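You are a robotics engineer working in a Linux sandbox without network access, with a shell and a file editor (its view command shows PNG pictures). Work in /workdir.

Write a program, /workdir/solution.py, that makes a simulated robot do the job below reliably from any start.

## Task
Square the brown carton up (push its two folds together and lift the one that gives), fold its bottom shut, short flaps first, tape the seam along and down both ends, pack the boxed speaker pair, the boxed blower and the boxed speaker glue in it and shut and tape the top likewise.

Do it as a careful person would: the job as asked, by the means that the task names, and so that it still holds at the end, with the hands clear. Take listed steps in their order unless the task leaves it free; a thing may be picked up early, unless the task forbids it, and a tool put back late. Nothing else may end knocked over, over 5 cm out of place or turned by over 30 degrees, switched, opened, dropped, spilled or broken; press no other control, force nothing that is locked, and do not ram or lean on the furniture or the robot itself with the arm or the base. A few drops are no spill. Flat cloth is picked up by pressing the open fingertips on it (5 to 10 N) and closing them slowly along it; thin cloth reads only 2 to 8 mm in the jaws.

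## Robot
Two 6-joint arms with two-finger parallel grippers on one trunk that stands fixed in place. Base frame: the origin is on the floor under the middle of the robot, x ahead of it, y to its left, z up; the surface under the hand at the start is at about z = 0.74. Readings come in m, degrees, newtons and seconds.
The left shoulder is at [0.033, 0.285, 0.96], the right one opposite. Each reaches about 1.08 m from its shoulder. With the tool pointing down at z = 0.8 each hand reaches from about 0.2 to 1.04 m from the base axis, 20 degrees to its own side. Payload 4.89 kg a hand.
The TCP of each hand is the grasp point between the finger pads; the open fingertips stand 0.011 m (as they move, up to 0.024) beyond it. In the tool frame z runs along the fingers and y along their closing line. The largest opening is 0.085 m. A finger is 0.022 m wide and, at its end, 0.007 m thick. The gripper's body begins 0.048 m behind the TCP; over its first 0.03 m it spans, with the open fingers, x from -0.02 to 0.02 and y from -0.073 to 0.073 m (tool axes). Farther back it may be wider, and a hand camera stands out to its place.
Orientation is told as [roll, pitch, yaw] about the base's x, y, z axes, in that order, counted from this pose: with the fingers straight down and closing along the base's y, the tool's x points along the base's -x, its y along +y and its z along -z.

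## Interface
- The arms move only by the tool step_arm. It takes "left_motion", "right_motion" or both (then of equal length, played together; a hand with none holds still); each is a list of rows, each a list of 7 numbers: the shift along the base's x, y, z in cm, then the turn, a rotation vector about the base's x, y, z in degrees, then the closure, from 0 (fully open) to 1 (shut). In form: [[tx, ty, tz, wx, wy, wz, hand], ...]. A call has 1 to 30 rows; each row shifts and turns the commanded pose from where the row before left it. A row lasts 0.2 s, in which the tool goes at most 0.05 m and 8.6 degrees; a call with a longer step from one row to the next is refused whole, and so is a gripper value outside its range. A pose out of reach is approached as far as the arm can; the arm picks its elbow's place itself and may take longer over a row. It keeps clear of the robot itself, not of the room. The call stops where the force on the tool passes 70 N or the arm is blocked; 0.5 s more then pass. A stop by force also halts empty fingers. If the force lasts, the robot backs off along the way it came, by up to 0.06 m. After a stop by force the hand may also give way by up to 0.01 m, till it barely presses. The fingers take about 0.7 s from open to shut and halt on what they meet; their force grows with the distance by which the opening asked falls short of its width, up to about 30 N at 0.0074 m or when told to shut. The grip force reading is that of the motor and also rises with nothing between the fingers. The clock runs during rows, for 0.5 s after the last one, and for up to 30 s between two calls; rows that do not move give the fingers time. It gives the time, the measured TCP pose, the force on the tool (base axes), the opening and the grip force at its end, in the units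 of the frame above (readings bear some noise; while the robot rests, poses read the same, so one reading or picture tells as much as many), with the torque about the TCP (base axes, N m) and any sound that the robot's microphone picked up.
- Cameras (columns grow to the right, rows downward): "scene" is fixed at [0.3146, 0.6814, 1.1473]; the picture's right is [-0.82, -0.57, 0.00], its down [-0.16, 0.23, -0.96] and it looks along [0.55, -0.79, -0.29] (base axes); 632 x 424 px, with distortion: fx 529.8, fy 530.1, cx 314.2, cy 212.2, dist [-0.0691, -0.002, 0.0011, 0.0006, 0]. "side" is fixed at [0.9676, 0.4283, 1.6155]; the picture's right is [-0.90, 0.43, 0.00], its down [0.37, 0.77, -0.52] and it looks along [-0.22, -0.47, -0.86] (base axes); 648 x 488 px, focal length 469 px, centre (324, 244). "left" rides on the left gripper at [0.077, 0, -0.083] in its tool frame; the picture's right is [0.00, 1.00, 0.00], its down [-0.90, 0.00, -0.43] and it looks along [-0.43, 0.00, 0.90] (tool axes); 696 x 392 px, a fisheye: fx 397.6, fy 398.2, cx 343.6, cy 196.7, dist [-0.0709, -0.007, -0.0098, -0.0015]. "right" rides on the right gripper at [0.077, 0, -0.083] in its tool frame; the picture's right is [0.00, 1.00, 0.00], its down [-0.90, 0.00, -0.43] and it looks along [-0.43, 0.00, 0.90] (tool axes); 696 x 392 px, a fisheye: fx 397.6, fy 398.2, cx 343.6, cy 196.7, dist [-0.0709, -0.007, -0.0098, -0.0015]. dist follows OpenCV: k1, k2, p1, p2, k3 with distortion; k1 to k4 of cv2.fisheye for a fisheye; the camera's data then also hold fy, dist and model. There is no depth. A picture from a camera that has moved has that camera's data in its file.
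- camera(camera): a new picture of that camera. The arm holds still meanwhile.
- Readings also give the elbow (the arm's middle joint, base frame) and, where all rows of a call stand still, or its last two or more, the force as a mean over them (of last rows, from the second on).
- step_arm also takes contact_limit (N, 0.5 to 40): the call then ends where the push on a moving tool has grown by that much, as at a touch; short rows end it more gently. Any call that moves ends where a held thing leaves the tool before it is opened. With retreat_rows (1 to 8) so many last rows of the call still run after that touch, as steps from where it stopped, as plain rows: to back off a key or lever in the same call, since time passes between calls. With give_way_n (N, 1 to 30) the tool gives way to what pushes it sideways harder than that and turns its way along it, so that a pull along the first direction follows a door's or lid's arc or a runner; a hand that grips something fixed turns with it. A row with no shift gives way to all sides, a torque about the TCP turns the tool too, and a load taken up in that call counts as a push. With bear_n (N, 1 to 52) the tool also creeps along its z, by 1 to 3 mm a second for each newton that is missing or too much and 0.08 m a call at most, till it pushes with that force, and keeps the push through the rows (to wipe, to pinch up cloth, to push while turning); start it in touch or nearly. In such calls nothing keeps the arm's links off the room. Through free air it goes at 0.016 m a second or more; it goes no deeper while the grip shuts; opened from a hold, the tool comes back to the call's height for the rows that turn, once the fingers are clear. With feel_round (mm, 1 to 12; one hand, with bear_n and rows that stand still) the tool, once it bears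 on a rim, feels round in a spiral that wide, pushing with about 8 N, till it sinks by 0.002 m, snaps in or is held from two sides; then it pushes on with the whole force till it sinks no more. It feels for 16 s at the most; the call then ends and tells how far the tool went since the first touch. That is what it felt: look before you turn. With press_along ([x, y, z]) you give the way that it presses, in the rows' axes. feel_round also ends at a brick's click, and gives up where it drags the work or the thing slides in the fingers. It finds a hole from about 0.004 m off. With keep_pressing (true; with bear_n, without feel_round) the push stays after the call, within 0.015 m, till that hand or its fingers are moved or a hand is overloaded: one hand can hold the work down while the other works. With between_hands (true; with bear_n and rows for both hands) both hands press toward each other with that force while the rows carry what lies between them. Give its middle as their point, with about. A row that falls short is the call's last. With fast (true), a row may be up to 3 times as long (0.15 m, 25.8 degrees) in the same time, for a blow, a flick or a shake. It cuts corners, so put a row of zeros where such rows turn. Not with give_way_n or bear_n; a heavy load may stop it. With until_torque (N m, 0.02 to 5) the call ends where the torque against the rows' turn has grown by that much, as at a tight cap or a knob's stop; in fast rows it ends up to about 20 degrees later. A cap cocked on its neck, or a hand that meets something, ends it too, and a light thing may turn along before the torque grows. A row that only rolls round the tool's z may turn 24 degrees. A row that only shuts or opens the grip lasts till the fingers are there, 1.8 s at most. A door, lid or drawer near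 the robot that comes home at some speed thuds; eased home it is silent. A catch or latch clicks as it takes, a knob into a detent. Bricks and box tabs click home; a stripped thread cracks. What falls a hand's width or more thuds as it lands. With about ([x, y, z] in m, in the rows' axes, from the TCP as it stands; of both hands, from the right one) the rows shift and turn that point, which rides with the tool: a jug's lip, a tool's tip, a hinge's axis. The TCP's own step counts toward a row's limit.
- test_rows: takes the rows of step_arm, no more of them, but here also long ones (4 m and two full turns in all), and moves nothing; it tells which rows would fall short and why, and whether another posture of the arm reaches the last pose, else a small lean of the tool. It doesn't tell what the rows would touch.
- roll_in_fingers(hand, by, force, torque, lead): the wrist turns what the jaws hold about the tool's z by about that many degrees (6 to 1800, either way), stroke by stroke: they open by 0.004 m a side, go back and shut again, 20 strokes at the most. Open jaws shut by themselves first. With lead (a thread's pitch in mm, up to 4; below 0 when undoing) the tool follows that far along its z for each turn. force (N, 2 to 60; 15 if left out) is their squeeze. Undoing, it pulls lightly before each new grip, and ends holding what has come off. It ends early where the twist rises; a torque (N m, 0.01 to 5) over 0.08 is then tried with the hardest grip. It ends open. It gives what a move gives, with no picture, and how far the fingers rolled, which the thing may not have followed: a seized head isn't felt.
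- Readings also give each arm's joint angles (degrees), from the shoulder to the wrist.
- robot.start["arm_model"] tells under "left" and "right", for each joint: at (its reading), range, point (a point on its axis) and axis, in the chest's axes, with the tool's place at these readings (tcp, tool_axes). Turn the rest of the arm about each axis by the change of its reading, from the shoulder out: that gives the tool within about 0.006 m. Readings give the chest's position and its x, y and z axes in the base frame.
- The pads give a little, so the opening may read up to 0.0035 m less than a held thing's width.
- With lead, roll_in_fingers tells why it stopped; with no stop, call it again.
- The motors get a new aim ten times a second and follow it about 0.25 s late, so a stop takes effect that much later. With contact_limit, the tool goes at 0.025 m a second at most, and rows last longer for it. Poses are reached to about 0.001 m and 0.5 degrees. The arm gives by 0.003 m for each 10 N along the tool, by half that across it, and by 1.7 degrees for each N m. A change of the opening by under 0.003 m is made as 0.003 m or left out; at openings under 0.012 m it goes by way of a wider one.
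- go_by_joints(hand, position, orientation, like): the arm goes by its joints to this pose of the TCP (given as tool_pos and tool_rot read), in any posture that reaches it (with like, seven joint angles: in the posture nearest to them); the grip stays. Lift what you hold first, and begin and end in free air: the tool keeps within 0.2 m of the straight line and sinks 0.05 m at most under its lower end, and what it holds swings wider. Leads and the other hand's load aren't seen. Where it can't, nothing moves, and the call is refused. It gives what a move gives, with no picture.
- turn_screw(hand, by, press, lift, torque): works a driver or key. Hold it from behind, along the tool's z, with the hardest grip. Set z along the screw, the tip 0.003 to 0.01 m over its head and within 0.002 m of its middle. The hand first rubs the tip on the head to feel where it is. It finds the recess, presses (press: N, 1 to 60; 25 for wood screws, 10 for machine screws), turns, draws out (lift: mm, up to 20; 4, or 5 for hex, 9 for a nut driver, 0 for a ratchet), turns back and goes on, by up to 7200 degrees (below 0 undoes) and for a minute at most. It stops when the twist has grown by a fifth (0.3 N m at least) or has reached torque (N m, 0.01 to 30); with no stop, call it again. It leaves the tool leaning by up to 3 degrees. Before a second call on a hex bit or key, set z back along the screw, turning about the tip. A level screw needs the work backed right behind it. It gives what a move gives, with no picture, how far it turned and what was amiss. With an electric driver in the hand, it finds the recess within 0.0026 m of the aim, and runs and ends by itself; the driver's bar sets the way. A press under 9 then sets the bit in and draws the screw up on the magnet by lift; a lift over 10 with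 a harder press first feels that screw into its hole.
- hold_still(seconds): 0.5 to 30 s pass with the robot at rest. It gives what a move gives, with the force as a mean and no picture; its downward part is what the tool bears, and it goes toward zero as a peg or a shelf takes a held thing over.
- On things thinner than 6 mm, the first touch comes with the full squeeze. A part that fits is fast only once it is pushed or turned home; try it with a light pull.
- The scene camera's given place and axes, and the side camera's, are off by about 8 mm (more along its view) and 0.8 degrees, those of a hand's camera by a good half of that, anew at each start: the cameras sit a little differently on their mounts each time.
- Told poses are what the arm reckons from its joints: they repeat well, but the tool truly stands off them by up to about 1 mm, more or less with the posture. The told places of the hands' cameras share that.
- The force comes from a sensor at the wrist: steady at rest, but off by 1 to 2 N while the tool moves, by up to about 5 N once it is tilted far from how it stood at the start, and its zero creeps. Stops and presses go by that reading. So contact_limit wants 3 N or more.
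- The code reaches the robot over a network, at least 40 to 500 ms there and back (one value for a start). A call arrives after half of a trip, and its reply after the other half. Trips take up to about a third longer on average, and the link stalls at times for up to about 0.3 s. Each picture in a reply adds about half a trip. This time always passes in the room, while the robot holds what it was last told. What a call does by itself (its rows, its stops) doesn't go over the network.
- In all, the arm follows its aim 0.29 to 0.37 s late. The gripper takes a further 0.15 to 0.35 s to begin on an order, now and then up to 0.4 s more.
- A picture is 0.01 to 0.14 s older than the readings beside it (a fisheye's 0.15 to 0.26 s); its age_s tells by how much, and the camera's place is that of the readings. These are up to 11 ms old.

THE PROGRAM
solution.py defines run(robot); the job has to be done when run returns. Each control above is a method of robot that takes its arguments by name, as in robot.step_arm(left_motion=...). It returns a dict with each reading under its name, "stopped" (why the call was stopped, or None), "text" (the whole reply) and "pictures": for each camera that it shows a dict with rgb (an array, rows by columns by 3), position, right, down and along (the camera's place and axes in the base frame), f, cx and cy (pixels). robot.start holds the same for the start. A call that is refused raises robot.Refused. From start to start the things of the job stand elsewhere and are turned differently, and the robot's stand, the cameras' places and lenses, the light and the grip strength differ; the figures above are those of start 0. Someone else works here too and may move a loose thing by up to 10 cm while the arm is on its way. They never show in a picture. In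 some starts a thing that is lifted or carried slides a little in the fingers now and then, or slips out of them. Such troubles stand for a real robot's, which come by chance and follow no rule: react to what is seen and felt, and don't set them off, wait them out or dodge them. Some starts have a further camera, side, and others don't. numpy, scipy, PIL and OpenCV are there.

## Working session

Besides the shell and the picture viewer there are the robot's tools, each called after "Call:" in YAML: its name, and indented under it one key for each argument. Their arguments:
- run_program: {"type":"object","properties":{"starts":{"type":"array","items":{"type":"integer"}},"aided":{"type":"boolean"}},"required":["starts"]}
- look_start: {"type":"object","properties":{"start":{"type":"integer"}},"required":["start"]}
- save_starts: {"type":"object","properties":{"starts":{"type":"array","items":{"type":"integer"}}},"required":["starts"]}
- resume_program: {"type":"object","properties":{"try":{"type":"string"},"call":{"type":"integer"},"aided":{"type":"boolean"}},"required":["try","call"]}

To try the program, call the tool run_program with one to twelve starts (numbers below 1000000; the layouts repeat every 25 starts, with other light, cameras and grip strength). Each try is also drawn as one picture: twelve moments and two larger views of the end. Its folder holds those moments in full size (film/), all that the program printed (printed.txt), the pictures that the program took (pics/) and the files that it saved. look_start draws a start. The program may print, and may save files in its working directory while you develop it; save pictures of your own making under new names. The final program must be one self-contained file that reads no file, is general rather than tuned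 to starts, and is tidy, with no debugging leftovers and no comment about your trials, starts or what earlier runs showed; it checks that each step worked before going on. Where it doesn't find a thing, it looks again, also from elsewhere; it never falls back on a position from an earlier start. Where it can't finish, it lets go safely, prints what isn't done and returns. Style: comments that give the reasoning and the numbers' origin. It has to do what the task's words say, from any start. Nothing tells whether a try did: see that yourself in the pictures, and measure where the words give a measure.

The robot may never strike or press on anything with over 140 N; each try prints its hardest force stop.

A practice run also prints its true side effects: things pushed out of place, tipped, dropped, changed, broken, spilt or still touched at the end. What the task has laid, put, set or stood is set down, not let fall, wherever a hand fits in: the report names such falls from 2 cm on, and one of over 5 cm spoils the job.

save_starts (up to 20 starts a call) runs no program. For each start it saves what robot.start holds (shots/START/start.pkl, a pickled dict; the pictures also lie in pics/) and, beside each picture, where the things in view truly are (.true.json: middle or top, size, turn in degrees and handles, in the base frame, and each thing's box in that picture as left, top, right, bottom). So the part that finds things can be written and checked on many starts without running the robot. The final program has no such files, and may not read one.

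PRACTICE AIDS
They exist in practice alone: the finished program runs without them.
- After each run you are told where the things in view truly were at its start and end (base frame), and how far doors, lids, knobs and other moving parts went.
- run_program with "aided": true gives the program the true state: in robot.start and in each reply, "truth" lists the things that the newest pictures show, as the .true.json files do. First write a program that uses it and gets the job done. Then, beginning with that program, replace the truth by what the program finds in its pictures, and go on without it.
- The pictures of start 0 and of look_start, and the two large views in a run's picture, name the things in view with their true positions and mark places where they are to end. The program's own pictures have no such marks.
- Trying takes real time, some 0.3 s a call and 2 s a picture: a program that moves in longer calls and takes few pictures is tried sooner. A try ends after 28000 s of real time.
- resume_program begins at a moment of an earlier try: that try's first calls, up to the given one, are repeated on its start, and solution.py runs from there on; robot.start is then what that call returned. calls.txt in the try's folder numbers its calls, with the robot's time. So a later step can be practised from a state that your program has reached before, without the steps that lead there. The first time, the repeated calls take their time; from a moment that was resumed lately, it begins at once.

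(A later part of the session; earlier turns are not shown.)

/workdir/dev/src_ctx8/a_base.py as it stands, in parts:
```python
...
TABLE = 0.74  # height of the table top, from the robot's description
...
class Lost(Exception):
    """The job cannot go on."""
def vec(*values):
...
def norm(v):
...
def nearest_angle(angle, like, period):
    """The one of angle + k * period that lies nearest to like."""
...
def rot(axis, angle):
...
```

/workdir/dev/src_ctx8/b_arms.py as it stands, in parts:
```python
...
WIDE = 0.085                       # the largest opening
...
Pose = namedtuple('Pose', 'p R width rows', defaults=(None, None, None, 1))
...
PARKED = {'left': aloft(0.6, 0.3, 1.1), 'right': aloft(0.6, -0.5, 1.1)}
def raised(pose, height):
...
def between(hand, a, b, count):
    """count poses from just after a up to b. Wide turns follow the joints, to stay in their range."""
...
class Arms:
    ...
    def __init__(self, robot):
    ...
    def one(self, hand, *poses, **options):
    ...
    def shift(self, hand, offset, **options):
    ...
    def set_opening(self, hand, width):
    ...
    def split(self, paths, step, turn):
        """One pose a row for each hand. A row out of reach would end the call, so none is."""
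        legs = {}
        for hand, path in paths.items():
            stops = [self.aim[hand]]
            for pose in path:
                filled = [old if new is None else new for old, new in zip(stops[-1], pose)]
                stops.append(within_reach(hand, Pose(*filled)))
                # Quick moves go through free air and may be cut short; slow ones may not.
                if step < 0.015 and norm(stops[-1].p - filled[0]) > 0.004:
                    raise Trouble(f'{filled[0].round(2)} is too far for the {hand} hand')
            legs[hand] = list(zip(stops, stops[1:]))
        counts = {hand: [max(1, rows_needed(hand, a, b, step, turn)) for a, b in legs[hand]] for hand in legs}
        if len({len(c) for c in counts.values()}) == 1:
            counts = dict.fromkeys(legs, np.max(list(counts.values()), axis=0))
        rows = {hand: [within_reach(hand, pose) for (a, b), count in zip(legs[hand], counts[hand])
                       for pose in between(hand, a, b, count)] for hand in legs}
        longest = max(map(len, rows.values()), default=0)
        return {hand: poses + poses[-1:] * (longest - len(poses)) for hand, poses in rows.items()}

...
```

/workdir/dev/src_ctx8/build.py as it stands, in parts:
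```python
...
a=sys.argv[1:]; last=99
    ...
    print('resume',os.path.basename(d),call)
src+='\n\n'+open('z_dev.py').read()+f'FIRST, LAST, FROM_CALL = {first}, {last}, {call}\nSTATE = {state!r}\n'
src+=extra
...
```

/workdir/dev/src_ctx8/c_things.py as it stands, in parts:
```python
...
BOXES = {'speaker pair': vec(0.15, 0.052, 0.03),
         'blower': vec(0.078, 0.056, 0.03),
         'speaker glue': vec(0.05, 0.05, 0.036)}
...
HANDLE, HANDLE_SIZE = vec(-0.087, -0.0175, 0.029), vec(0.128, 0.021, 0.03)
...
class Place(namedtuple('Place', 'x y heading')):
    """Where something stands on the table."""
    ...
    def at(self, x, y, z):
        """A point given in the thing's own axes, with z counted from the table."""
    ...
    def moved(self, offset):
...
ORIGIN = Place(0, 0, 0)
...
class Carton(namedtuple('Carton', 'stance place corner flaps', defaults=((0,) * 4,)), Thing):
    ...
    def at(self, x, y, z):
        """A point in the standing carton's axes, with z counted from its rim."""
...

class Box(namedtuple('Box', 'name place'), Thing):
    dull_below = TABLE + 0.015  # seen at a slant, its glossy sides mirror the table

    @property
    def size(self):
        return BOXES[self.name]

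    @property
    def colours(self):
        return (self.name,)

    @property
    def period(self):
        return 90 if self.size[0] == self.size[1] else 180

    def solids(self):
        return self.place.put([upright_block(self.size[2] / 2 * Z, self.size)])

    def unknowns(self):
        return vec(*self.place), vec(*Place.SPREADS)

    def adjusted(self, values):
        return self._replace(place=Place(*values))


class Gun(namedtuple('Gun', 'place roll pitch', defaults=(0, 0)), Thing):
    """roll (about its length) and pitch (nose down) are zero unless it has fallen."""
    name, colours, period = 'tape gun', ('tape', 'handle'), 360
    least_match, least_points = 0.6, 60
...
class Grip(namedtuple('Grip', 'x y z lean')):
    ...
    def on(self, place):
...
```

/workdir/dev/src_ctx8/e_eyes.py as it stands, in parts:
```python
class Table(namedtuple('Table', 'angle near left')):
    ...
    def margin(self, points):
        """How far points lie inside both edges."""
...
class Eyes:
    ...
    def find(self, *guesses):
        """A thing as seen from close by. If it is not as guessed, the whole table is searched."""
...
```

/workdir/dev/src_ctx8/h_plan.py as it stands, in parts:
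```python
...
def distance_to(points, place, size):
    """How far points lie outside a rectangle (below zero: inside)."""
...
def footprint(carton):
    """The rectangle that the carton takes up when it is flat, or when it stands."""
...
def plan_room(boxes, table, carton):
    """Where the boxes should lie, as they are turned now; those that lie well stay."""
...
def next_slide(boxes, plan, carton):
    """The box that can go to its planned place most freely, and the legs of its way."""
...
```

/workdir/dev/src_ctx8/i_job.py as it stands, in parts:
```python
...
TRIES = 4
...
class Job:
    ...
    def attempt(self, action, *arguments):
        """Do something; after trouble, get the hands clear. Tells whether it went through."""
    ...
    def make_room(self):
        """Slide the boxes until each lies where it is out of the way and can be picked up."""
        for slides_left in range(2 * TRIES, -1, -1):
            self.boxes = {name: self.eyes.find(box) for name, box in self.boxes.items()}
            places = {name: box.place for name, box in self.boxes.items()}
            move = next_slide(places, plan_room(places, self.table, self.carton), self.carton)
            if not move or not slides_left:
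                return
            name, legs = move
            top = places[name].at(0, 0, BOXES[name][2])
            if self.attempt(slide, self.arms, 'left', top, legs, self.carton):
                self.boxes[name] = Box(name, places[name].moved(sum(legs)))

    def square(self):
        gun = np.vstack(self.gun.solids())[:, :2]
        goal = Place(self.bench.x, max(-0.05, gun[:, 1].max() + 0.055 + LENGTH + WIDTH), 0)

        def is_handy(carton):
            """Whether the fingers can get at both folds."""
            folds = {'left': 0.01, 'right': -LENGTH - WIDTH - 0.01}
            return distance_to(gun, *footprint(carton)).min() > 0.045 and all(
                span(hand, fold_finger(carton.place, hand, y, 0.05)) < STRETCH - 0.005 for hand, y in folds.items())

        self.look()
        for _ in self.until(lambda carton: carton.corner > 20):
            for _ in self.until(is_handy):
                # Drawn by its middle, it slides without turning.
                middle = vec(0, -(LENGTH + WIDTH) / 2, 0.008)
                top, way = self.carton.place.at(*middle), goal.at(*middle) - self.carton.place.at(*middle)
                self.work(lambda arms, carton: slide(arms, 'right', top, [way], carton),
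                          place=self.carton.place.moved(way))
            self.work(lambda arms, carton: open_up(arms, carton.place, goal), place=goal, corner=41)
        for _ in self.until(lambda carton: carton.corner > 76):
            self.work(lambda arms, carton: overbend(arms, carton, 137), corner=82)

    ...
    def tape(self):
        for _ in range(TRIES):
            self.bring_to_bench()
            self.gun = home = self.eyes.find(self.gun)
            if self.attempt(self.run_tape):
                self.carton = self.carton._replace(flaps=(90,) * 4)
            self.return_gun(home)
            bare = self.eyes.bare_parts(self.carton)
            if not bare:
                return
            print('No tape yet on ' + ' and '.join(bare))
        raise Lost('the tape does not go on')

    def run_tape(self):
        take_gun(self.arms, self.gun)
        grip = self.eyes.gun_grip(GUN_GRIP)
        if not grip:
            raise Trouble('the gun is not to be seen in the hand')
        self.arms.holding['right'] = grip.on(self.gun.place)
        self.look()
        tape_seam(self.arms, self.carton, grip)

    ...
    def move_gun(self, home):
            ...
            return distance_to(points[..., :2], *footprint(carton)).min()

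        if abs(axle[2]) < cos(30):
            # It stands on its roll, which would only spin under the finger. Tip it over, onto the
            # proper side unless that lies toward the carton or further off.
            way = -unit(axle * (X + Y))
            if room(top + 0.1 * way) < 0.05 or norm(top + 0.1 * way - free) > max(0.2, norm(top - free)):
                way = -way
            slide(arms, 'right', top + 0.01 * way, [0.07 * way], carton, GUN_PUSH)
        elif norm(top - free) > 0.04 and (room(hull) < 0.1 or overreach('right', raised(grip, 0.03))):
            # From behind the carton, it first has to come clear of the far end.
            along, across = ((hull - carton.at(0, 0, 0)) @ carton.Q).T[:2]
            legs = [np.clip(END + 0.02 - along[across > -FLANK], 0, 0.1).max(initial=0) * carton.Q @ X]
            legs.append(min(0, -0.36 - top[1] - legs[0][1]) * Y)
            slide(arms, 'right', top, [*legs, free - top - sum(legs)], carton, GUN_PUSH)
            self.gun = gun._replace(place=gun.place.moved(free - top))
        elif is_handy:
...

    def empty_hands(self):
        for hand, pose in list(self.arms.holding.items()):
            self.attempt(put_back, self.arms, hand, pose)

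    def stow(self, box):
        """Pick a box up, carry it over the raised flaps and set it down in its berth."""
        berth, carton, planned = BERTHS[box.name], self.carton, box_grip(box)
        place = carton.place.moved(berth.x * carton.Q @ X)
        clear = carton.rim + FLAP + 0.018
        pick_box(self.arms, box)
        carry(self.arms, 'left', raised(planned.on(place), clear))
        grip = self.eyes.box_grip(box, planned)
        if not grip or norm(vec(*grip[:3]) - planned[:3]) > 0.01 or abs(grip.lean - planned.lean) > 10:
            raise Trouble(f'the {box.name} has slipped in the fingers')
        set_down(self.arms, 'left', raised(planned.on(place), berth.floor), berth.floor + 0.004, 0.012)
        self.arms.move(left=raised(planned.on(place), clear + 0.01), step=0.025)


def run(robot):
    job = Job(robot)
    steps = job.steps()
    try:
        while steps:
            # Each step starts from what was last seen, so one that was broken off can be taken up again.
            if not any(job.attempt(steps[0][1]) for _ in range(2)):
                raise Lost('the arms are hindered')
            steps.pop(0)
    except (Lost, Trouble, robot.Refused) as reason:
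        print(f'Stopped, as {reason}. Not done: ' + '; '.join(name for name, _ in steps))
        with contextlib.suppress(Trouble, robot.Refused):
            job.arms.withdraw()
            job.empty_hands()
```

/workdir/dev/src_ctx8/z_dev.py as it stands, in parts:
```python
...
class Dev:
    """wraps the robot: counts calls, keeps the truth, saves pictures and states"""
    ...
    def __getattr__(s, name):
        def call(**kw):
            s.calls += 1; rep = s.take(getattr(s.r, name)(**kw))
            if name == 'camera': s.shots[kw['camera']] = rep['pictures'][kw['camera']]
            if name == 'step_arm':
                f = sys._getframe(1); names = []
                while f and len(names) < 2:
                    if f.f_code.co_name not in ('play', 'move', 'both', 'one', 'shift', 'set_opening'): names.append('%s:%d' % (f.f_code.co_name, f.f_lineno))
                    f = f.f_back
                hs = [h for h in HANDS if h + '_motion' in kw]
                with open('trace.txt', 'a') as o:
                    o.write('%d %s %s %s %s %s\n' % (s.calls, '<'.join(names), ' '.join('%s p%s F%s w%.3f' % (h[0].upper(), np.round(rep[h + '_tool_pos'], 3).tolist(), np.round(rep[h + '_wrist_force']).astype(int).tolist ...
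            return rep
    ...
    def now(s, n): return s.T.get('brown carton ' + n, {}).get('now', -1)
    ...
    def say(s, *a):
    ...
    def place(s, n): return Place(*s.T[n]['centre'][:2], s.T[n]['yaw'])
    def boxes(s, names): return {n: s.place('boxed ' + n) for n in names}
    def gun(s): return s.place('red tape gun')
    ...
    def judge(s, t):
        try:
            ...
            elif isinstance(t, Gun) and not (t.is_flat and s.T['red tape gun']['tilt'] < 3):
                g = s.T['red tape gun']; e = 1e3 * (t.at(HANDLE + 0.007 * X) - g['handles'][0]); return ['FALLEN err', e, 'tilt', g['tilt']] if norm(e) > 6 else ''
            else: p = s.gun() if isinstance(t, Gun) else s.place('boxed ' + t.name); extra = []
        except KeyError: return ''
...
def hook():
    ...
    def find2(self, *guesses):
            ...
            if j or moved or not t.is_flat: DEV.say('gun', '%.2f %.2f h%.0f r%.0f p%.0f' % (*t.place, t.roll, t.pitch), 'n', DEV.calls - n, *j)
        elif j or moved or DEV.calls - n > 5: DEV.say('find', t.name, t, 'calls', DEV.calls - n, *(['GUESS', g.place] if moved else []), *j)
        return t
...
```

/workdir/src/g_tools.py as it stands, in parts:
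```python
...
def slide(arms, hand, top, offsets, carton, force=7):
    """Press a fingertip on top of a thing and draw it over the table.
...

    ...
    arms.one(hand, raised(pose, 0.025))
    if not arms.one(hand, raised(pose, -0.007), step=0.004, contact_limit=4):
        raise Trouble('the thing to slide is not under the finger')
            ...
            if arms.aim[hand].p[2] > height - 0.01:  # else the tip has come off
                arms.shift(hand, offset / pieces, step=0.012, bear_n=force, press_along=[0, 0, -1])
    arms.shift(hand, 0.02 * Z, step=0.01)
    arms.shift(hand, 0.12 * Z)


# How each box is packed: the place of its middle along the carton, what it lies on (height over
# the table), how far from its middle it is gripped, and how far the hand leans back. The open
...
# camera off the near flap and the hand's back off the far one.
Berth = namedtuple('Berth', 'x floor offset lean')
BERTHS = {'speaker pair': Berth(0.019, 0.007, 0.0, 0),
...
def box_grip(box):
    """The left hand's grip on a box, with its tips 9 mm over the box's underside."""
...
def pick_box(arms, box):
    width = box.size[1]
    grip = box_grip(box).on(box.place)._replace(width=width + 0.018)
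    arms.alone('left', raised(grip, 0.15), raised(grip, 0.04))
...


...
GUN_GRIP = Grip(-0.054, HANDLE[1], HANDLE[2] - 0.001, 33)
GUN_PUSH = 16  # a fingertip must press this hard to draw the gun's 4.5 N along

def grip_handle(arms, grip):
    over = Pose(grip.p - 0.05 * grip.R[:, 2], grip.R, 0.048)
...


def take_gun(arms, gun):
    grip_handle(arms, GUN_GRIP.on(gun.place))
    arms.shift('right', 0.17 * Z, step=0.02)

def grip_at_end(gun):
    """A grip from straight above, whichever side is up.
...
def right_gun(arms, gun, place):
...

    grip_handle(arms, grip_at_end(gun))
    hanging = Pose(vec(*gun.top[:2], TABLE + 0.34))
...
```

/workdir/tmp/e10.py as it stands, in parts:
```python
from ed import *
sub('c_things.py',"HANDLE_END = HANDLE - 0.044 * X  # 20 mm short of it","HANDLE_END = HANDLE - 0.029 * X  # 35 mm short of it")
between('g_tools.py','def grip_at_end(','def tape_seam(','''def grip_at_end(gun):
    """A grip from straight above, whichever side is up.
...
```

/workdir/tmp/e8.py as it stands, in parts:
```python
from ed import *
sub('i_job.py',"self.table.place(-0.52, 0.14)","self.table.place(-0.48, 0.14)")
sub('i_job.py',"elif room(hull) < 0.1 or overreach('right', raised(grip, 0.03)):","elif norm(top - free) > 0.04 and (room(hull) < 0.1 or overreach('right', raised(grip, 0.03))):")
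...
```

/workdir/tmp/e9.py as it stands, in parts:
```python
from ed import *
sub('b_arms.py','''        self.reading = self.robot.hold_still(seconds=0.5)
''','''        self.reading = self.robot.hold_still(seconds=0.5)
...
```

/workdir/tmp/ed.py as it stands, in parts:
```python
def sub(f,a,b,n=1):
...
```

View /workdir/tmp/s.png

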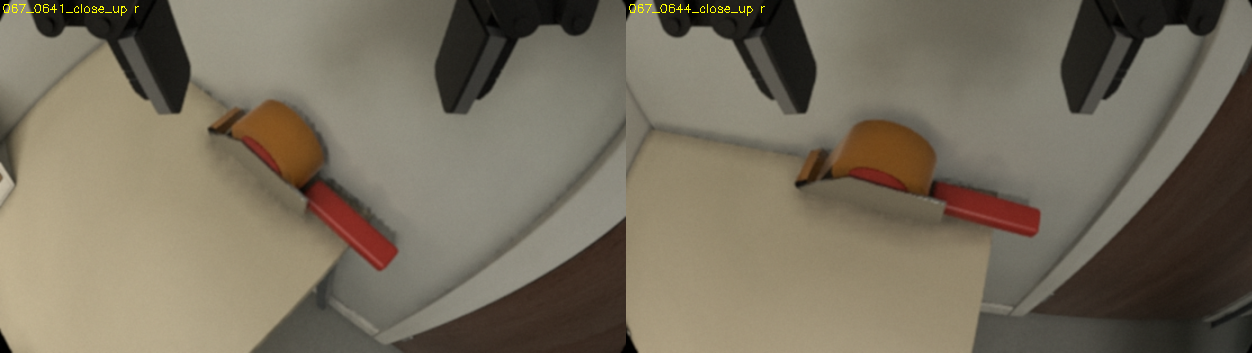

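```bash
cd /workdir/tmp && cat > e1.py <<'E'
from ed import *
sub('g_tools.py', "raised(pose, -0.007), step=0.004", "raised(pose, -0.015), step=0.004")
sub('g_tools.py', """                arms.shift(hand, offset / pieces, step=0.012, bear_n=force, press_along=[0, 0, -1])
""", """                # The still rows let the push build up.
                arms.one(hand, Pose(rows=3), Pose(arms.aim[hand].p + offset / pieces), step=0.012,
                         bear_n=force, press_along=[0, 0, -1])
""")
sub('i_job.py', "slide(arms, 'right', top + 0.01 * way, [0.07 * way], carton, GUN_PUSH)", "slide(arms, 'right', top, [0.07 * way], carton, GUN_PUSH)")
sub('z_dev.py', "t.at(HANDLE + 0.007 * X) - g['handles'][0]); return ['FALLEN err', e, 'tilt', g['tilt']] if norm(e) > 6", "t.at(HANDLE - 0.007 * X) - g['handles'][0]); return ['ERR', e, 'tilt', g['tilt']] if norm(e) > 8")
sub('z_dev.py', "('play', 'move',", "('play', 'play2', 'move',")
E
python e1.py; cd ..; sed -i "s/^Dev.say = .*/Dev.say = lambda s, *a: None if a[0] in ('at', 'grip') else _say(s, *a)\nimport builtins\ndef print(*a):\n    if 'slipped out' not in str(a[0]): builtins.print(*a)/" tmp/x_rec.py; python src/build.py 64:40 6 -x tmp/x_rec.py
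```

```text
resume 064_start40 210
```

Call:
resume_program:
  try: "064_start40"
  call: 210
  aided: true

```text
start 40: the program crashed; ended at 941 s after 271 calls; force stops 0; side effects: spares carton back bottom is still touched; spares carton front bottom is still touched; picture: runs/068_start40/film.png
truly, at the start (base frame, m): brown carton middle [0.806, -0.23, 0.742], turned -70.0 degrees; boxed speaker pair middle [0.879, 0.196, 0.755], turned -34.0 degrees; brown carton inside top [0.764, -0.245, 0.818], turned -70.0 degrees; boxed blower middle [0.714, 0.029, 0.755], turned -89.0 degrees; boxed speaker glue middle [0.866, 0.059, 0.758], turned -107.0 degrees; brown carton back bottom flap middle [0.773, -0.401, 0.751], turned to 0.0 degrees (shut 90.0, open 0.0); brown carton front bottom flap middle [0.722, -0.26, 0.742], turned to 0.0 degrees (shut 90.0, open 0.0); brown carton left bottom flap middle [0.714, -0.225, 0.748], turned to 0.0 degrees (shut 90.0, open 0.0); brown carton back wall middle [0.856, -0.371, 0.751], turned to 178.0 degrees (shut 90.0, open 0.0); brown carton left wall middle [0.794, -0.197, 0.748], turned to 2.0 degrees (shut 90.0, open 0.0)
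truly, at the end (base frame, m): brown carton middle [0.699, -0.121, 0.866], turned -17.0 degrees; boxed speaker pair middle [0.889, 0.235, 0.755], turned -34.0 degrees; brown carton inside top [0.722, -0.048, 0.911], turned -17.0 degrees; boxed blower middle [0.699, 0.226, 0.755], turned -89.0 degrees; boxed speaker glue middle [0.791, 0.189, 0.758], turned -107.0 degrees; brown carton left bottom flap middle [0.654, -0.028, 0.911], turned to 93.8 degrees (shut 90.0, open 0.0); brown carton front bottom flap middle [0.711, -0.085, 0.92], turned to 85.3 degrees (shut 90.0, open 0.0); brown carton back bottom flap middle [0.74, -0.013, 0.92], turned to 86.0 degrees (shut 90.0, open 0.0); brown carton left wall middle [0.618, -0.016, 0.866], turned to 87.4 degrees (shut 90.0, open 0.0); brown carton back wall middle [0.751, 0.023, 0.866], turned to 92.6 degrees (shut 90.0, open 0.0); brown carton right bottom flap middle [0.796, -0.069, 0.913], turned to 89.6 degrees (shut 90.0, open 0.0); brown carton left top flap middle [0.618, -0.015, 0.781], turned to 0.0 degrees (shut 90.0, open 0.0); brown carton right wall middle [0.832, -0.082, 0.866], turned to 87.4 degrees (shut 90.0, open 0.0); brown carton front top flap middle [0.699, -0.12, 0.778], turned to 1.2 degrees (shut 90.0, open 0.0); brown carton back top flap middle [0.751, 0.023, 0.778], turned to 0.7 degrees (shut 90.0, open 0.0); brown carton right top flap middle [0.832, -0.082, 0.782], turned to -0.0 degrees (shut 90.0, open 0.0)
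truly, parts that move: brown carton back bottom flap turns from 90 (shut) to 0 (open) degrees: 0 at the start, -0.5 to 90.5 on the way, 86 at the end; brown carton front bottom flap turns from 90 (shut) to 0 (open) degrees: 0 at the start, -0.9 to 90.3 on the way, 85.3 at the end; brown carton left bottom flap turns from 90 (shut) to 0 (open) degrees: 0 at the start, -0.2 to 164.1 on the way, 93.8 at the end; brown carton back wall turns from 90 (shut) to 0 (open) degrees: 178 at the start, 45 to 178 on the way, 92.6 at the end; brown carton left wall turns from 90 (shut) to 0 (open) degrees: 2 at the start, 2 to 135 on the way, 87.4 at the end; brown carton back top flap turns from 90 (shut) to 0 (open) degrees: 0 at the start, 0 to 2.7 on the way, 0.7 at the end; brown carton left top flap turns from 90 (shut) to 0 (open) degrees: 0 at the start, 0 to 0 on the way, 0 at the end; brown carton front top flap turns from 90 (shut) to 0 (open) degrees: 0 at the start, 0 to 1.8 on the way, 1.2 at the end
 HOME (0.870 -0.579 12.0) C[0.7,-0.123,0.866] y-18 t
[289] DROP 15 (0.820 -0.606 1.165)
[302] gun 0.72 -0.57 h15 r0 p0 n 6
[320] HOME (0.869 -0.578 13.0) C[0.7,-0.123,0.866] y-18 t
[341] DROP 7 (0.787 -0.314 1.075)
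[365] gun 0.99 -0.20 h-107 r179 p-4 n 17
[384] gun 0.81 -0.44 h-106 r179 p-5 n 6
[402] HOME (0.869 -0.576 12.0) C[0.699,-0.121,0.866] y-17
[410] DROP 4 (0.749 -0.402 1.165)
[426] gun 0.89 -0.20 h-168 r-0 p-0 n 9
[461] HOME (0.870 -0.580 12.0) C[0.699,-0.121,0.866] y-17
[480] DROP 22 (0.835 -0.278 1.096)
Traceback (most recent call last):
  File "solution.py", line 1951, in run
    if 'scratch' in globals(): return scratch(job)
                                      ~~~~~~~^^^^^
  File "solution.py", line 1983, in scratch
    if rng.integers(2): armed.append('tape_seam'); job.attempt(job.run_tape)
                                                   ~~~~~~~~~~~^^^^^^^^^^^^^^
  File "solution.py", line 1937, in attempt2
    return attempt(self, act, *a)
  File "solution.py", line 1625, in attempt
    action(*arguments)
    ~~~~~~^^^^^^^^^^^^
  File "solution.py", line 1934, in act
    try: action(*a)
         ~~~~~~^^^^
  File "solution.py", line 1742, in run_tape
    tape_seam(self.arms, self.carton, grip)
    ~~~~~~~~~^^^^^^^^^^^^^^^^^^^^^^^^^^^^^^
  File "solution.py", line 1450, in tape_seam
    arms.move(right=approach)
    ~~~~~~~~~^^^^^^^^^^^^^^^^
  File "solution.py", line 224, in move
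    stopped, done = self.play({hand: poses[:30] for hand, poses in rows.items()}, options), 30
                    ~~~~~~~~~^^^^^^^^^^^^^^^^^^^^^^^^^^^^^^^^^^^^^^^^^^^^^^^^^^^^^^^^^^^^^
  File "solution.py", line 1972, in play2
    return play({'right': [r[-1]._replace(width=0.0)] * 5}, {})
  File "solution.py", line 304, in play
    self.reading = self.robot.step_arm(**motions, **options)
                   ~~~~~~~~~~~~~~~~~~~^^^^^^^^^^^^^^^^^^^^^^
  File "solution.py", line 1858, in call
    s.calls += 1; rep = s.take(getattr(s.r, name)(**kw))
                               ~~~~~~~~~~~~~~~~~~^^^^^^
Refused: row 1 steps farther than a row can; nothing moved
```

```bash
cd /workdir && sed -i "s/\[r\[-1\]._replace(width=0.0)\] \* 5/[arms.aim['right']._replace(width=0.0)] * 5/; s/^SEED, DROPS = .*/SEED, DROPS = 2, 12/" tmp/x_rec.py; bash tmp/tr.sh 068_start40 478 482 | cut -c1-250; python src/build.py 64:34 6 -x tmp/x_rec.py
```

```text
478 press:333 L p[0.676,-0.034,0.932] F[3,-2,17] w0.083 o[1,-1,-4] y-17 a87 b90/90/90/94  
479 press:333 L p[0.676,-0.035,0.931] F[4,-1,20] w0.084 o[1,-1,-4] y-17 a87 b90/90/90/94  
480 tape_seam:1450 R p[0.835,-0.278,1.096] F[-1,0,-3] o[0,0,9] y-17 a87 b86/90/86/94 stopped in row 16 (right hand): the held thing left the tool heard: thud
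resume 064_start34 181
```

Call:
resume_program:
  try: "064_start34"
  call: 181
  aided: true

```text
start 34: the program ran to its end; ended at 2297 s after 791 calls; force stops 0; side effects: none; picture: runs/069_start34/film.png
truly, at the start (base frame, m): brown carton middle [0.842, -0.074, 0.742], turned -116.0 degrees; boxed speaker pair middle [0.95, 0.233, 0.755], turned -80.0 degrees; brown carton inside top [0.802, -0.055, 0.818], turned -116.0 degrees; boxed blower middle [0.799, 0.193, 0.755], turned -79.0 degrees; boxed speaker glue middle [0.652, 0.038, 0.758], turned -104.0 degrees; brown carton right bottom flap middle [0.684, -0.202, 0.744], turned to -0.0 degrees (shut 90.0, open 0.0); brown carton back bottom flap middle [0.696, -0.169, 0.751], turned to 0.0 degrees (shut 90.0, open 0.0); brown carton back wall middle [0.776, -0.209, 0.751], turned to 178.0 degrees (shut 90.0, open 0.0); brown carton back top flap middle [0.855, -0.248, 0.751], turned to 0.0 degrees (shut 90.0, open 0.0); brown carton front bottom flap middle [0.763, -0.035, 0.742], turned to 0.0 degrees (shut 90.0, open 0.0); brown carton left bottom flap middle [0.782, -0.005, 0.748], turned to 0.0 degrees (shut 90.0, open 0.0); brown carton left wall middle [0.858, -0.043, 0.748], turned to 2.0 degrees (shut 90.0, open 0.0); brown carton front top flap middle [0.922, -0.114, 0.742], turned to 0.0 degrees (shut 90.0, open 0.0); brown carton left top flap middle [0.934, -0.081, 0.748], turned to 0.0 degrees (shut 90.0, open 0.0)
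truly, at the end (base frame, m): brown carton middle [0.648, -0.128, 0.866], turned -24.0 degrees; boxed speaker pair middle [0.924, 0.238, 0.755], turned -81.0 degrees; brown carton inside top [0.679, -0.058, 0.911], turned -24.0 degrees; boxed blower middle [0.799, 0.193, 0.755], turned -79.0 degrees; boxed speaker glue middle [0.664, 0.186, 0.758], turned -104.0 degrees; brown carton back bottom flap middle [0.704, -0.018, 0.94], turned to 52.8 degrees (shut 90.0, open 0.0); red tape gun middle [0.919, -0.552, 0.769], turned -2.0 degrees; brown carton left bottom flap middle [0.614, -0.031, 0.913], turned to 90.7 degrees (shut 90.0, open 0.0); brown carton left wall middle [0.58, -0.014, 0.866], turned to 87.5 degrees (shut 90.0, open 0.0); brown carton back wall middle [0.716, 0.01, 0.866], turned to 92.5 degrees (shut 90.0, open 0.0); brown carton front bottom flap middle [0.661, -0.1, 0.94], turned to 53.3 degrees (shut 90.0, open 0.0); brown carton right bottom flap middle [0.75, -0.088, 0.914], turned to 88.7 degrees (shut 90.0, open 0.0); brown carton left top flap middle [0.58, -0.014, 0.782], turned to 0.0 degrees (shut 90.0, open 0.0); brown carton back top flap middle [0.716, 0.009, 0.778], turned to 0.8 degrees (shut 90.0, open 0.0); brown carton right wall middle [0.785, -0.105, 0.866], turned to 87.5 degrees (shut 90.0, open 0.0)
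truly, parts that move: brown carton right bottom flap turns from 90 (shut) to 0 (open) degrees: -0 at the start, -0 to 99.3 on the way, 88.7 at the end; brown carton back bottom flap turns from 90 (shut) to 0 (open) degrees: 0 at the start, -0.3 to 90.4 on the way, 52.8 at the end; brown carton back wall turns from 90 (shut) to 0 (open) degrees: 178 at the start, 45 to 178 on the way, 92.5 at the end; brown carton back top flap turns from 90 (shut) to 0 (open) degrees: 0 at the start, 0 to 2.2 on the way, 0.8 at the end; brown carton front bottom flap turns from 90 (shut) to 0 (open) degrees: 0 at the start, 0 to 90.3 on the way, 53.3 at the end; brown carton left bottom flap turns from 90 (shut) to 0 (open) degrees: 0 at the start, -0.1 to 162.7 on the way, 90.7 at the end; brown carton left wall turns from 90 (shut) to 0 (open) degrees: 2 at the start, 2 to 135 on the way, 87.5 at the end; brown carton front top flap turns from 90 (shut) to 0 (open) degrees: 0 at the start, 0 to 1.8 on the way, 1.3 at the end
[200] DROP 10 (0.791 -0.297 1.092)
[224] gun 0.84 -0.13 h-119 r0 p-0 n 17
[260] HOME (0.921 -0.551 -2.0) C[0.662,-0.124,0.866] y-19
[279] DROP 9 (0.780 -0.304 1.086)
[303] gun 0.95 -0.53 h-164 r179 p-4 n 17
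[320] gun 0.79 -0.48 h-163 r179 p-4 n 6
[338] HOME (0.918 -0.551 -2.0) C[0.662,-0.124,0.866] y-19
[346] DROP 13 (0.842 -0.533 1.165)
[362] gun 0.88 -0.22 h-113 r0 p0 n 9
[394] gun 0.74 -0.37 h-161 r0 p-0 n 6
[413] HOME (0.918 -0.553 -2.0) C[0.662,-0.124,0.866] y-19
[421] DROP 20 (0.864 -0.565 0.976)
[431] gun 0.89 -0.54 h-22 r0 p0 n 3
[449] HOME (0.919 -0.549 -2.0) C[0.662,-0.124,0.866] y-19
[457] DROP 18 (0.864 -0.565 1.052)
[473] gun 0.87 -0.65 h9 r0 p0 n 9
[505] HOME (0.919 -0.549 -2.0) C[0.662,-0.124,0.866] y-19
[513] DROP 22 (0.864 -0.565 0.938)
[529] gun 0.76 -0.59 h48 r178 p-4 n 9
[545] gun 0.71 -0.51 h48 r179 p-5 n 6
[564] HOME (0.918 -0.551 -2.0) C[0.662,-0.124,0.866] y-19
[583] DROP 7 (0.761 -0.318 1.076)
Trouble: the right hand found nothing to press on
[606] gun 0.95 -0.55 h-1 r-0 p-0 n 3
[624] HOME (0.918 -0.550 -2.0) C[0.653,-0.13,0.866] y-24 
[644] DROP 16 (0.818 -0.256 1.106)
[666] gun 0.97 -0.30 h131 r0 p0 n 15
[700] gun 0.95 -0.55 h-1 r-0 p-0 n 3
[718] HOME (0.918 -0.550 -2.0) C[0.652,-0.13,0.866] y-24 
[726] DROP 19 (0.864 -0.565 1.014)
[747] gun 1.08 -0.70 h52 r-0 p-0 n 14
[781] HOME (0.917 -0.548 -2.0) C[0.652,-0.13,0.866] y-24 
[789] DROP 18 (0.864 -0.565 1.052)
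[799] gun 0.88 -0.55 h-53 r0 p0 n 3
[817] HOME (0.920 -0.550 -2.0) C[0.652,-0.13,0.866] y-24 
[825] DROP 15 (0.864 -0.565 1.165)
[849] gun 0.74 -0.61 h-24 r181 p-4 n 17
[869] gun 0.93 -0.59 h98 r-0 p-0 n 9
[902] HOME (0.922 -0.550 -2.0) C[0.652,-0.13,0.866] y-24 
[921] DROP 15 (0.805 -0.283 1.111)
[937] gun 0.95 -0.24 h122 r-0 p-0 n 9
[972] HOME (0.919 -0.552 -2.0) C[0.648,-0.128,0.866] y-24
```

```bash
cd /workdir && sed -n 150,263p src/d_see.py; cat src/h_plan.py
```

```text
def inner_points(thing):
    """Points spread through a thing, most of them just inside its edges, that are not screened from above."""
    points = np.vstack([blend((solid[:, None] + solid).reshape(-1, 3) / 2, solid.mean(0), 0.08)
                        for solid in (s[::1 if len(s) == 8 else 5] for s in thing.solids())])
    cell = np.ptp(points, axis=0).max() / 12
    points = points[np.unique((points / cell).round(), axis=0, return_index=True)[1]]
    for screen in thing.screens(points.mean(0) + Z):
        polygon = screen[:, :2].astype(np.float32)
        points = points[[cv2.pointPolygonTest(polygon, tuple(point[:2]), True) < -0.008 for point in points]]
    return points


def fill(pictures, points, colours):
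    """For each row of points, how well they fall on the colours in the pictures (at best 1)."""
    return np.mean([np.nan_to_num(picture.sample(picture.likeness(colours), picture.pixels(points))).mean(1)
                    for picture in pictures], axis=0)


def search(pictures, things):
    """Of the things, put anywhere on the table, the eight at most that cover their colours best."""
    spots = grid(np.arange(0.4, 1.35, 0.012), np.arange(-0.9, 0.7, 0.012), 0).reshape(-1, 3)
    found = []
    for thing in things:
        points, entries, middles = inner_points(thing._replace(place=ORIGIN)), [], []
        for heading in thing.place.heading + np.arange(-thing.period / 2, thing.period / 2, 10):
            turned = points @ rot(Z, heading).T
            rough = fill(pictures, spots[:, None] + turned[::len(points) // 5], thing.colours)
            likely = spots[np.argsort(-rough)[:100]]
            entries += [(score, Place(*spot[:2], heading), spot + turned.mean(0))
                        for score, spot in zip(fill(pictures, likely[:, None] + turned, thing.colours), likely)]
        for score, place, middle in sorted(entries, key=lambda entry: -entry[0]):
            if score > 0 and len(middles) < 4 and all(norm(middle - other) > 0.04 for other in middles):
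                middles.append(middle)
                found.append((score, thing._replace(place=place)))
    return [thing for _, thing in sorted(found, key=lambda entry: -entry[0])[:8]]


class Fit(namedtuple('Fit', 'thing match points')):
    """points: how many of the outline's lie on an edge; match: their share of those in view."""

    @property
    def sound(self):
        return self.match >= self.thing.least_match and self.points >= self.thing.least_points


def fit(pictures, thing, cameras=()):
    """Adjust a thing until its silhouette lies on the edges in the pictures.

    The faults of the given cameras are adjusted along with it. So is one common swell of the
    outline, as blur moves an edge about half a pixel toward its darker side.
    """
    values, spreads = thing.unknowns()
    count = len(values)
    expected = np.concatenate([values, np.zeros(6 * len(cameras)), [-0.5]])
    spreads = np.concatenate([spreads, ([0.004] * 3 + [0.45] * 3) * len(cameras), [0.4]])
    guess = np.concatenate([values, *[camera.fault for camera in cameras], expected[-1:]])
    for reach in (16, 12, 8, 6, 4, 3, 3):
        thing = thing.adjusted(guess[:count])
        vertices = np.vstack(thing.solids())
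        nudged = [np.vstack(thing.adjusted(guess[:count] + nudge).solids())
                  for nudge in 0.01 * np.diag(spreads[:count])]
        slopes, misses = [], []
        for picture in pictures:
            contour, normals, found = picture.find_edges(thing, reach)
            points = points_of(vertices, contour)
            pixels = picture.pixels(points)
            moved = [picture.pixels(points_of(other, contour)) for other in nudged]
            for camera in cameras:
                moved += [picture.pixels(points, camera.fault + nudge) if camera is picture.camera else pixels
                          for nudge in 0.01 * np.diag(spreads[count:count + 6])]
            moved.append(pixels + 0.01 * spreads[-1] * normals)
            slopes.append(100 * ((np.array(moved) - pixels) * normals).sum(-1).T)
            misses.append(found - guess[-1])
        slopes, misses = np.vstack(slopes), np.nan_to_num(np.concatenate(misses), nan=99)
        change = np.zeros(len(guess))
        for _ in range(4):
            # Tukey's weights. Neighbouring points err alike, so each counts for a quarter.
            weights = np.maximum(0, 1 - ((misses - slopes @ change) / reach) ** 2) ** 2 / 4
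            change = np.linalg.solve(slopes.T * weights @ slopes + np.eye(len(guess)),
                                     slopes.T @ (weights * misses) + (expected - guess) / spreads)
        guess = guess + change * spreads
        for camera, fault in zip(cameras, guess[count:-1].reshape(-1, 6)):
            camera.fault = fault
    on_edge = np.abs(misses - slopes @ change) < 2
    return Fit(thing.adjusted(guess[:count]), on_edge.sum() / max(1, len(on_edge)), on_edge.sum())


def settle(pictures, thing):
    """Fit a thing, and go on to a variant of it for as long as one covers its colours clearly better."""
    best = fit(pictures, thing)
    for _ in range(4):
        variant = max(best.thing.variants(), key=lambda other: overlap(pictures, other), default=None)
        if not variant or overlap(pictures, variant) < overlap(pictures, best.thing) + 200:
            break
        best = fit(pictures, variant)
    return best


def recognise(pictures, guesses, fallen=()):
    """What fits best of the guesses, or else of their like anywhere on the table.

    Gives None if nothing does, and besides what is most worth a closer look.
    """
    searches = (search(pictures, things) for things in fallen or [guesses])
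    for candidates in itertools.chain([[guess for guess in guesses if guess.place != ORIGIN]], searches):
        fits = [settle(pictures, candidate) for candidate in candidates]
        # Of two that fit alike, the earlier is the likelier.
        ranked = [(f.match - 0.02 * rank, f.thing) for rank, f in enumerate(fits) if f.sound]
        if ranked:
            return (max(ranked, key=lambda entry: entry[0])[1],) * 2
    return None, next(iter(candidates), None)


# ---------------------------------------------------------------------------------------------
# Making room: the boxes go to the left, where they are out of the way and can be picked up
# ---------------------------------------------------------------------------------------------

def outline(heading, size):
    """Points around a rectangle about the origin, 25 mm apart at most."""
    corners = [vec(sx * size[0], sy * size[1], 0) / 2 for sx, sy in ((1, 1), (-1, 1), (-1, -1), (1, -1))]
    points = [np.linspace(a, b, math.ceil(norm(b - a) / 0.025), endpoint=False)
              for a, b in zip(corners, corners[1:] + corners[:1])]
    return (np.vstack(points) @ rot(Z, heading).T)[:, :2]


def distance_to(points, place, size):
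    """How far points lie outside a rectangle (below zero: inside)."""
    over = np.abs((points - place[:2]) @ place.Q[:2, :2]) - np.asarray(size[:2]) / 2
    return norm(np.maximum(over, 0)) + np.minimum(over.max(-1), 0)


def footprint(carton):
    """The rectangle that the carton takes up when it is flat, or when it stands."""
    if carton.stance == 'lying':
        return carton.place.moved(-(LENGTH + WIDTH) / 2 * carton.Q @ Y), (HEIGHT + 2 * FLAP, LENGTH + WIDTH)
    return carton.place, (LENGTH + 2 * BOARD, WIDTH + 2 * BOARD)


def shortfall(wanted, value):
    return np.maximum(0, wanted - value)


def plan_room(boxes, table, carton):
    """Where the boxes should lie, as they are turned now; those that lie well stay."""
    grid = np.stack(np.meshgrid(np.arange(0.5, 1.05, 0.01), np.arange(0.1, 0.5, 0.01)), -1).reshape(-1, 2)
    spots, shapes, costs = {}, {}, {}
    for name, place in boxes.items():
        spots[name] = np.vstack([place[:2], grid])
        shapes[name] = spots[name][:, None] + outline(place.heading, BOXES[name])
        way = norm(spots[name] - place[:2])
        # An upright hand reaches 0.88 m from its shoulder.
        costs[name] = (20 * shortfall(0.025, table.margin(shapes[name]).min(1))
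                       + 8 * shortfall(norm(spots[name] - (MIRROR @ SHOULDER)[:2]), 0.88)
                       + 0.05 * way + 0.08 * (way > 0))
        gap = distance_to(shapes[name], *footprint(carton)).min(1)
        if carton.stance == 'lying':
            # The hands will work up to y = 0.15 beside the carton.
            costs[name] += 10 * shortfall(0.05, gap) + 10 * shortfall(0.15, shapes[name][..., 1].min(1))
        else:
            # The open hand stands out 50 mm beyond a box that it takes, and its camera 75 mm.
            costs[name] += 10 * shortfall(0.08, gap)

    def cost_among(name, others):
        # A finger needs 20 mm between two boxes; ask for more, as sliding is not exact.
        return costs[name] + sum(6 * shortfall(0.035, distance_to(shapes[name], place, BOXES[other]).min(1))
                                 for other, place in others.items() if other != name)

    best, chance = (np.inf, boxes), np.random.default_rng(0)
    for attempt in range(12):
        picks = {name: 0 if attempt == 0 else chance.choice(np.argsort(costs[name])[:150]) for name in boxes}
        for name in list(chance.permutation(list(boxes))) * 3:
            plan = {n: Place(*spots[n][picks[n]], boxes[n].heading) for n in boxes}
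            picks[name] = cost_among(name, plan).argmin()
        plan = {n: Place(*spots[n][picks[n]], boxes[n].heading) for n in boxes}
        total = sum(costs[n][picks[n]] + cost_among(n, plan)[picks[n]] for n in boxes)
        best = min(best, (total, plan), key=lambda entry: entry[0])
    return best[1]


def next_slide(boxes, plan, carton):
    """The box that can go to its planned place most freely, and the legs of its way."""
    options = []
    for name, place in boxes.items():
        x, y = vec(*plan[name][:2]) - place[:2]
        if math.hypot(x, y) < 0.001:
            continue
        others = [footprint(carton)] + [(boxes[other], BOXES[other]) for other in boxes if other != name]
        for bend in ((x / 2, y / 2), (0, y), (x, 0), (x / 2, y), (x, y / 2)):
            way = np.vstack([np.linspace((0, 0), bend, 12), np.linspace(bend, (x, y), 12)])
            swept = place[:2] + way[:, None] + outline(place.heading, BOXES[name])
            rub = sum(shortfall(0.01, distance_to(swept, *other).min(1)).sum() for other in others)
            legs = [vec(*bend, 0), vec(x - bend[0], y - bend[1], 0)]
            options.append((rub + 0.01 * sum(map(norm, legs)), name, legs))
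    return min(options, key=lambda option: option[0])[1:] if options else None
```

```bash
cd /workdir/tmp && cat > e1.py <<'E'
from ed import *
between('c_things.py', "class Box(", "    @property\n    def colours", '''class Box(namedtuple('Box', 'name place up', defaults=(2,)), Thing):
    """up: which of its length, width and height stands upright."""
    dull_below = TABLE + 0.015  # seen at a slant, its glossy sides mirror the table

    @property
    def is_flat(self):
        return self.up == 2

    @property
    def size(self):
        return np.append(np.delete(BOXES[self.name], self.up), BOXES[self.name][self.up])

''')
sub('c_things.py', '''        return self._replace(place=Place(*values))

''', '''        return self._replace(place=Place(*values))

    def fallen(self):
        return [[Box(self.name, ORIGIN, up) for up in (2, 1, 0)]]

''')
sub('b_arms.py', """            for pose in path:
                filled =""", """            for pose in path:
                if hand in self.holding:
                    pose = pose._replace(width=None)
                filled =""")
sub('g_tools.py', '''# How each box is packed''', '''def topple(arms, box, table, carton):
    """Tip over a box that stands on a narrow side, toward where there is more room."""
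    def room(side):
        far_edge = box.place.at(0, side * (box.size[1] / 2 + box.size[2]), 0)[:2]
        return min(table.margin(far_edge), distance_to(far_edge, *footprint(carton)))

    # Drawn by a point near its edge, it tips before it slides.
    side = max((1, -1), key=room)
    top = box.place.at(0, side * (box.size[1] / 2 - 0.006), box.size[2])
    slide(arms, 'left', top, [side * 0.05 * box.place.Q @ Y], carton)


# How each box is packed''')
sub('g_tools.py', "Berth = namedtuple", "HEADROOM = 0.023  # what is left between the stack and the short flaps\nBerth = namedtuple")
sub('g_tools.py', "box_grip(box).on(box.place)._replace(width=width + 0.018)", "box_grip(box).on(box.place)._replace(width=width + 0.018)")
sub('g_tools.py', "def grip_handle(arms, grip):", "def take_gun(arms, grip):")
between('g_tools.py', "def take_gun(arms, gun):", "def grip_at_end", "")
sub('g_tools.py', "grip_handle(arms, grip_at_end(gun))", "take_gun(arms, grip_at_end(gun))")
sub('i_job.py', "berth.floor + 0.004, 0.012)", "berth.floor + 0.004, HEADROOM)")
between('i_job.py', "            places = {name: box.place", "    def square", '''            places = {name: box.place for name, box in self.boxes.items()}
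            fallen = next((box for box in self.boxes.values() if not box.is_flat), None)
            move = next_slide(places, plan_room(places, self.table, self.carton), self.carton)
            if not (fallen or move) or not slides_left:
                return
            if fallen:
                self.attempt(topple, self.arms, fallen, self.table, self.carton)
                self.boxes[fallen.name] = Box(fallen.name, fallen.place)
                continue
            name, legs = move
            top = places[name].at(0, 0, BOXES[name][2])
            if self.attempt(slide, self.arms, 'left', top, legs, self.carton):
                self.boxes[name] = Box(name, places[name].moved(sum(legs)))

''')
sub('i_job.py', """            self.gun = home = self.eyes.find(self.gun)
""", """            # If someone has moved the gun, it belongs where it lies now.
            self.gun = home = self.eyes.find(self.gun)
            if not self.attempt(take_gun, self.arms, GUN_GRIP.on(home.place)):
                continue
""")
sub('i_job.py', "        take_gun(self.arms, self.gun)\n", "        self.arms.shift('right', 0.17 * Z, step=0.02)\n")
sub('i_job.py', "            take_gun(arms, gun)\n", "            take_gun(arms, grip)\n")
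between('i_job.py', "    def empty_hands(self):", "    def stow", '''    def empty_hands(self):
        for hand, pose in list(self.arms.holding.items()) * TRIES:
            if hand in self.arms.holding:
                self.attempt(put_back, self.arms, hand, pose)
        if self.arms.holding:
            raise Lost('a hand cannot lay down what it holds')

''')
sub('i_job.py', "contextlib.suppress(Trouble, robot.Refused)", "contextlib.suppress(Lost, Trouble, robot.Refused)")
sub('z_dev.py', "            else: p = s.gun()", "            elif isinstance(t, Box) and abs(s.T['boxed ' + t.name]['centre'][2] - TABLE - t.size[2] / 2) > 0.003: return ['WRONG UP', s.T['boxed ' + t.name]['centre']]\n            elif isinstance(t, Box) and not t.is_flat: return ['err', 1e3 * (vec(*t.place[:2]) - s.T['boxed ' + t.name]['centre'][:2])]\n            else: p = s.gun()")
sub('z_dev.py', "elif j or moved or DEV.calls - n > 5: DEV.say('find', t.name, t, 'calls', DEV.calls - n, *(['GUESS', g.place] if moved else []), *j)", "elif j or moved or DEV.calls - n > 5: DEV.say('find', t, 'n', DEV.calls - n, *(['GUESS', g.place] if moved else []), *j)")
E
python e1.py; cat > x_box.py <<'E'
def scratch(job):
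    arms = job.arms; arms.__init__(DEV); rng = np.random.default_rng(SEED); job.make_room()
    for k in range(DROPS):
        try:
            name = list(BOXES)[k % 3]; box = job.boxes[name]
            box = Box(name, box.place._replace(heading=nearest_angle(box.place.heading, job.bench.heading, box.period)))
            pick_box(arms, box); arms.shift('left', 0.06 * Z)
            roll = rng.choice([-1, 1]) * rng.uniform(55, 75); R = rot(box.place.Q @ (X if k % 2 or k < 3 else Y), roll) @ arms.aim['left'].R
            arms.move(left=Pose(R=R), exact=False); arms.shift('left', -0.02 * Z, exact=False); arms.holding.clear(); arms.set_opening('left', WIDE); arms.shift('left', 0.1 * Z, exact=False); arms.move(left=PARKED['left'])
            DEV.camera(camera='left'); DEV.say('DROP', name, DEV.T['boxed ' + name]['centre'], DEV.T['boxed ' + name]['tilt'])
            job.make_room()
        except (Lost, Trouble) as e: DEV.say('FAILED', e); break
_say = Dev.say
Dev.say = lambda s, *a: None if a[0] in ('at', 'grip') else _say(s, *a)
SEED, DROPS = 2, 9
E
cd ..; python src/build.py 64:39 8 -x tmp/x_box.py
```

```text
resume 064_start39 298
```

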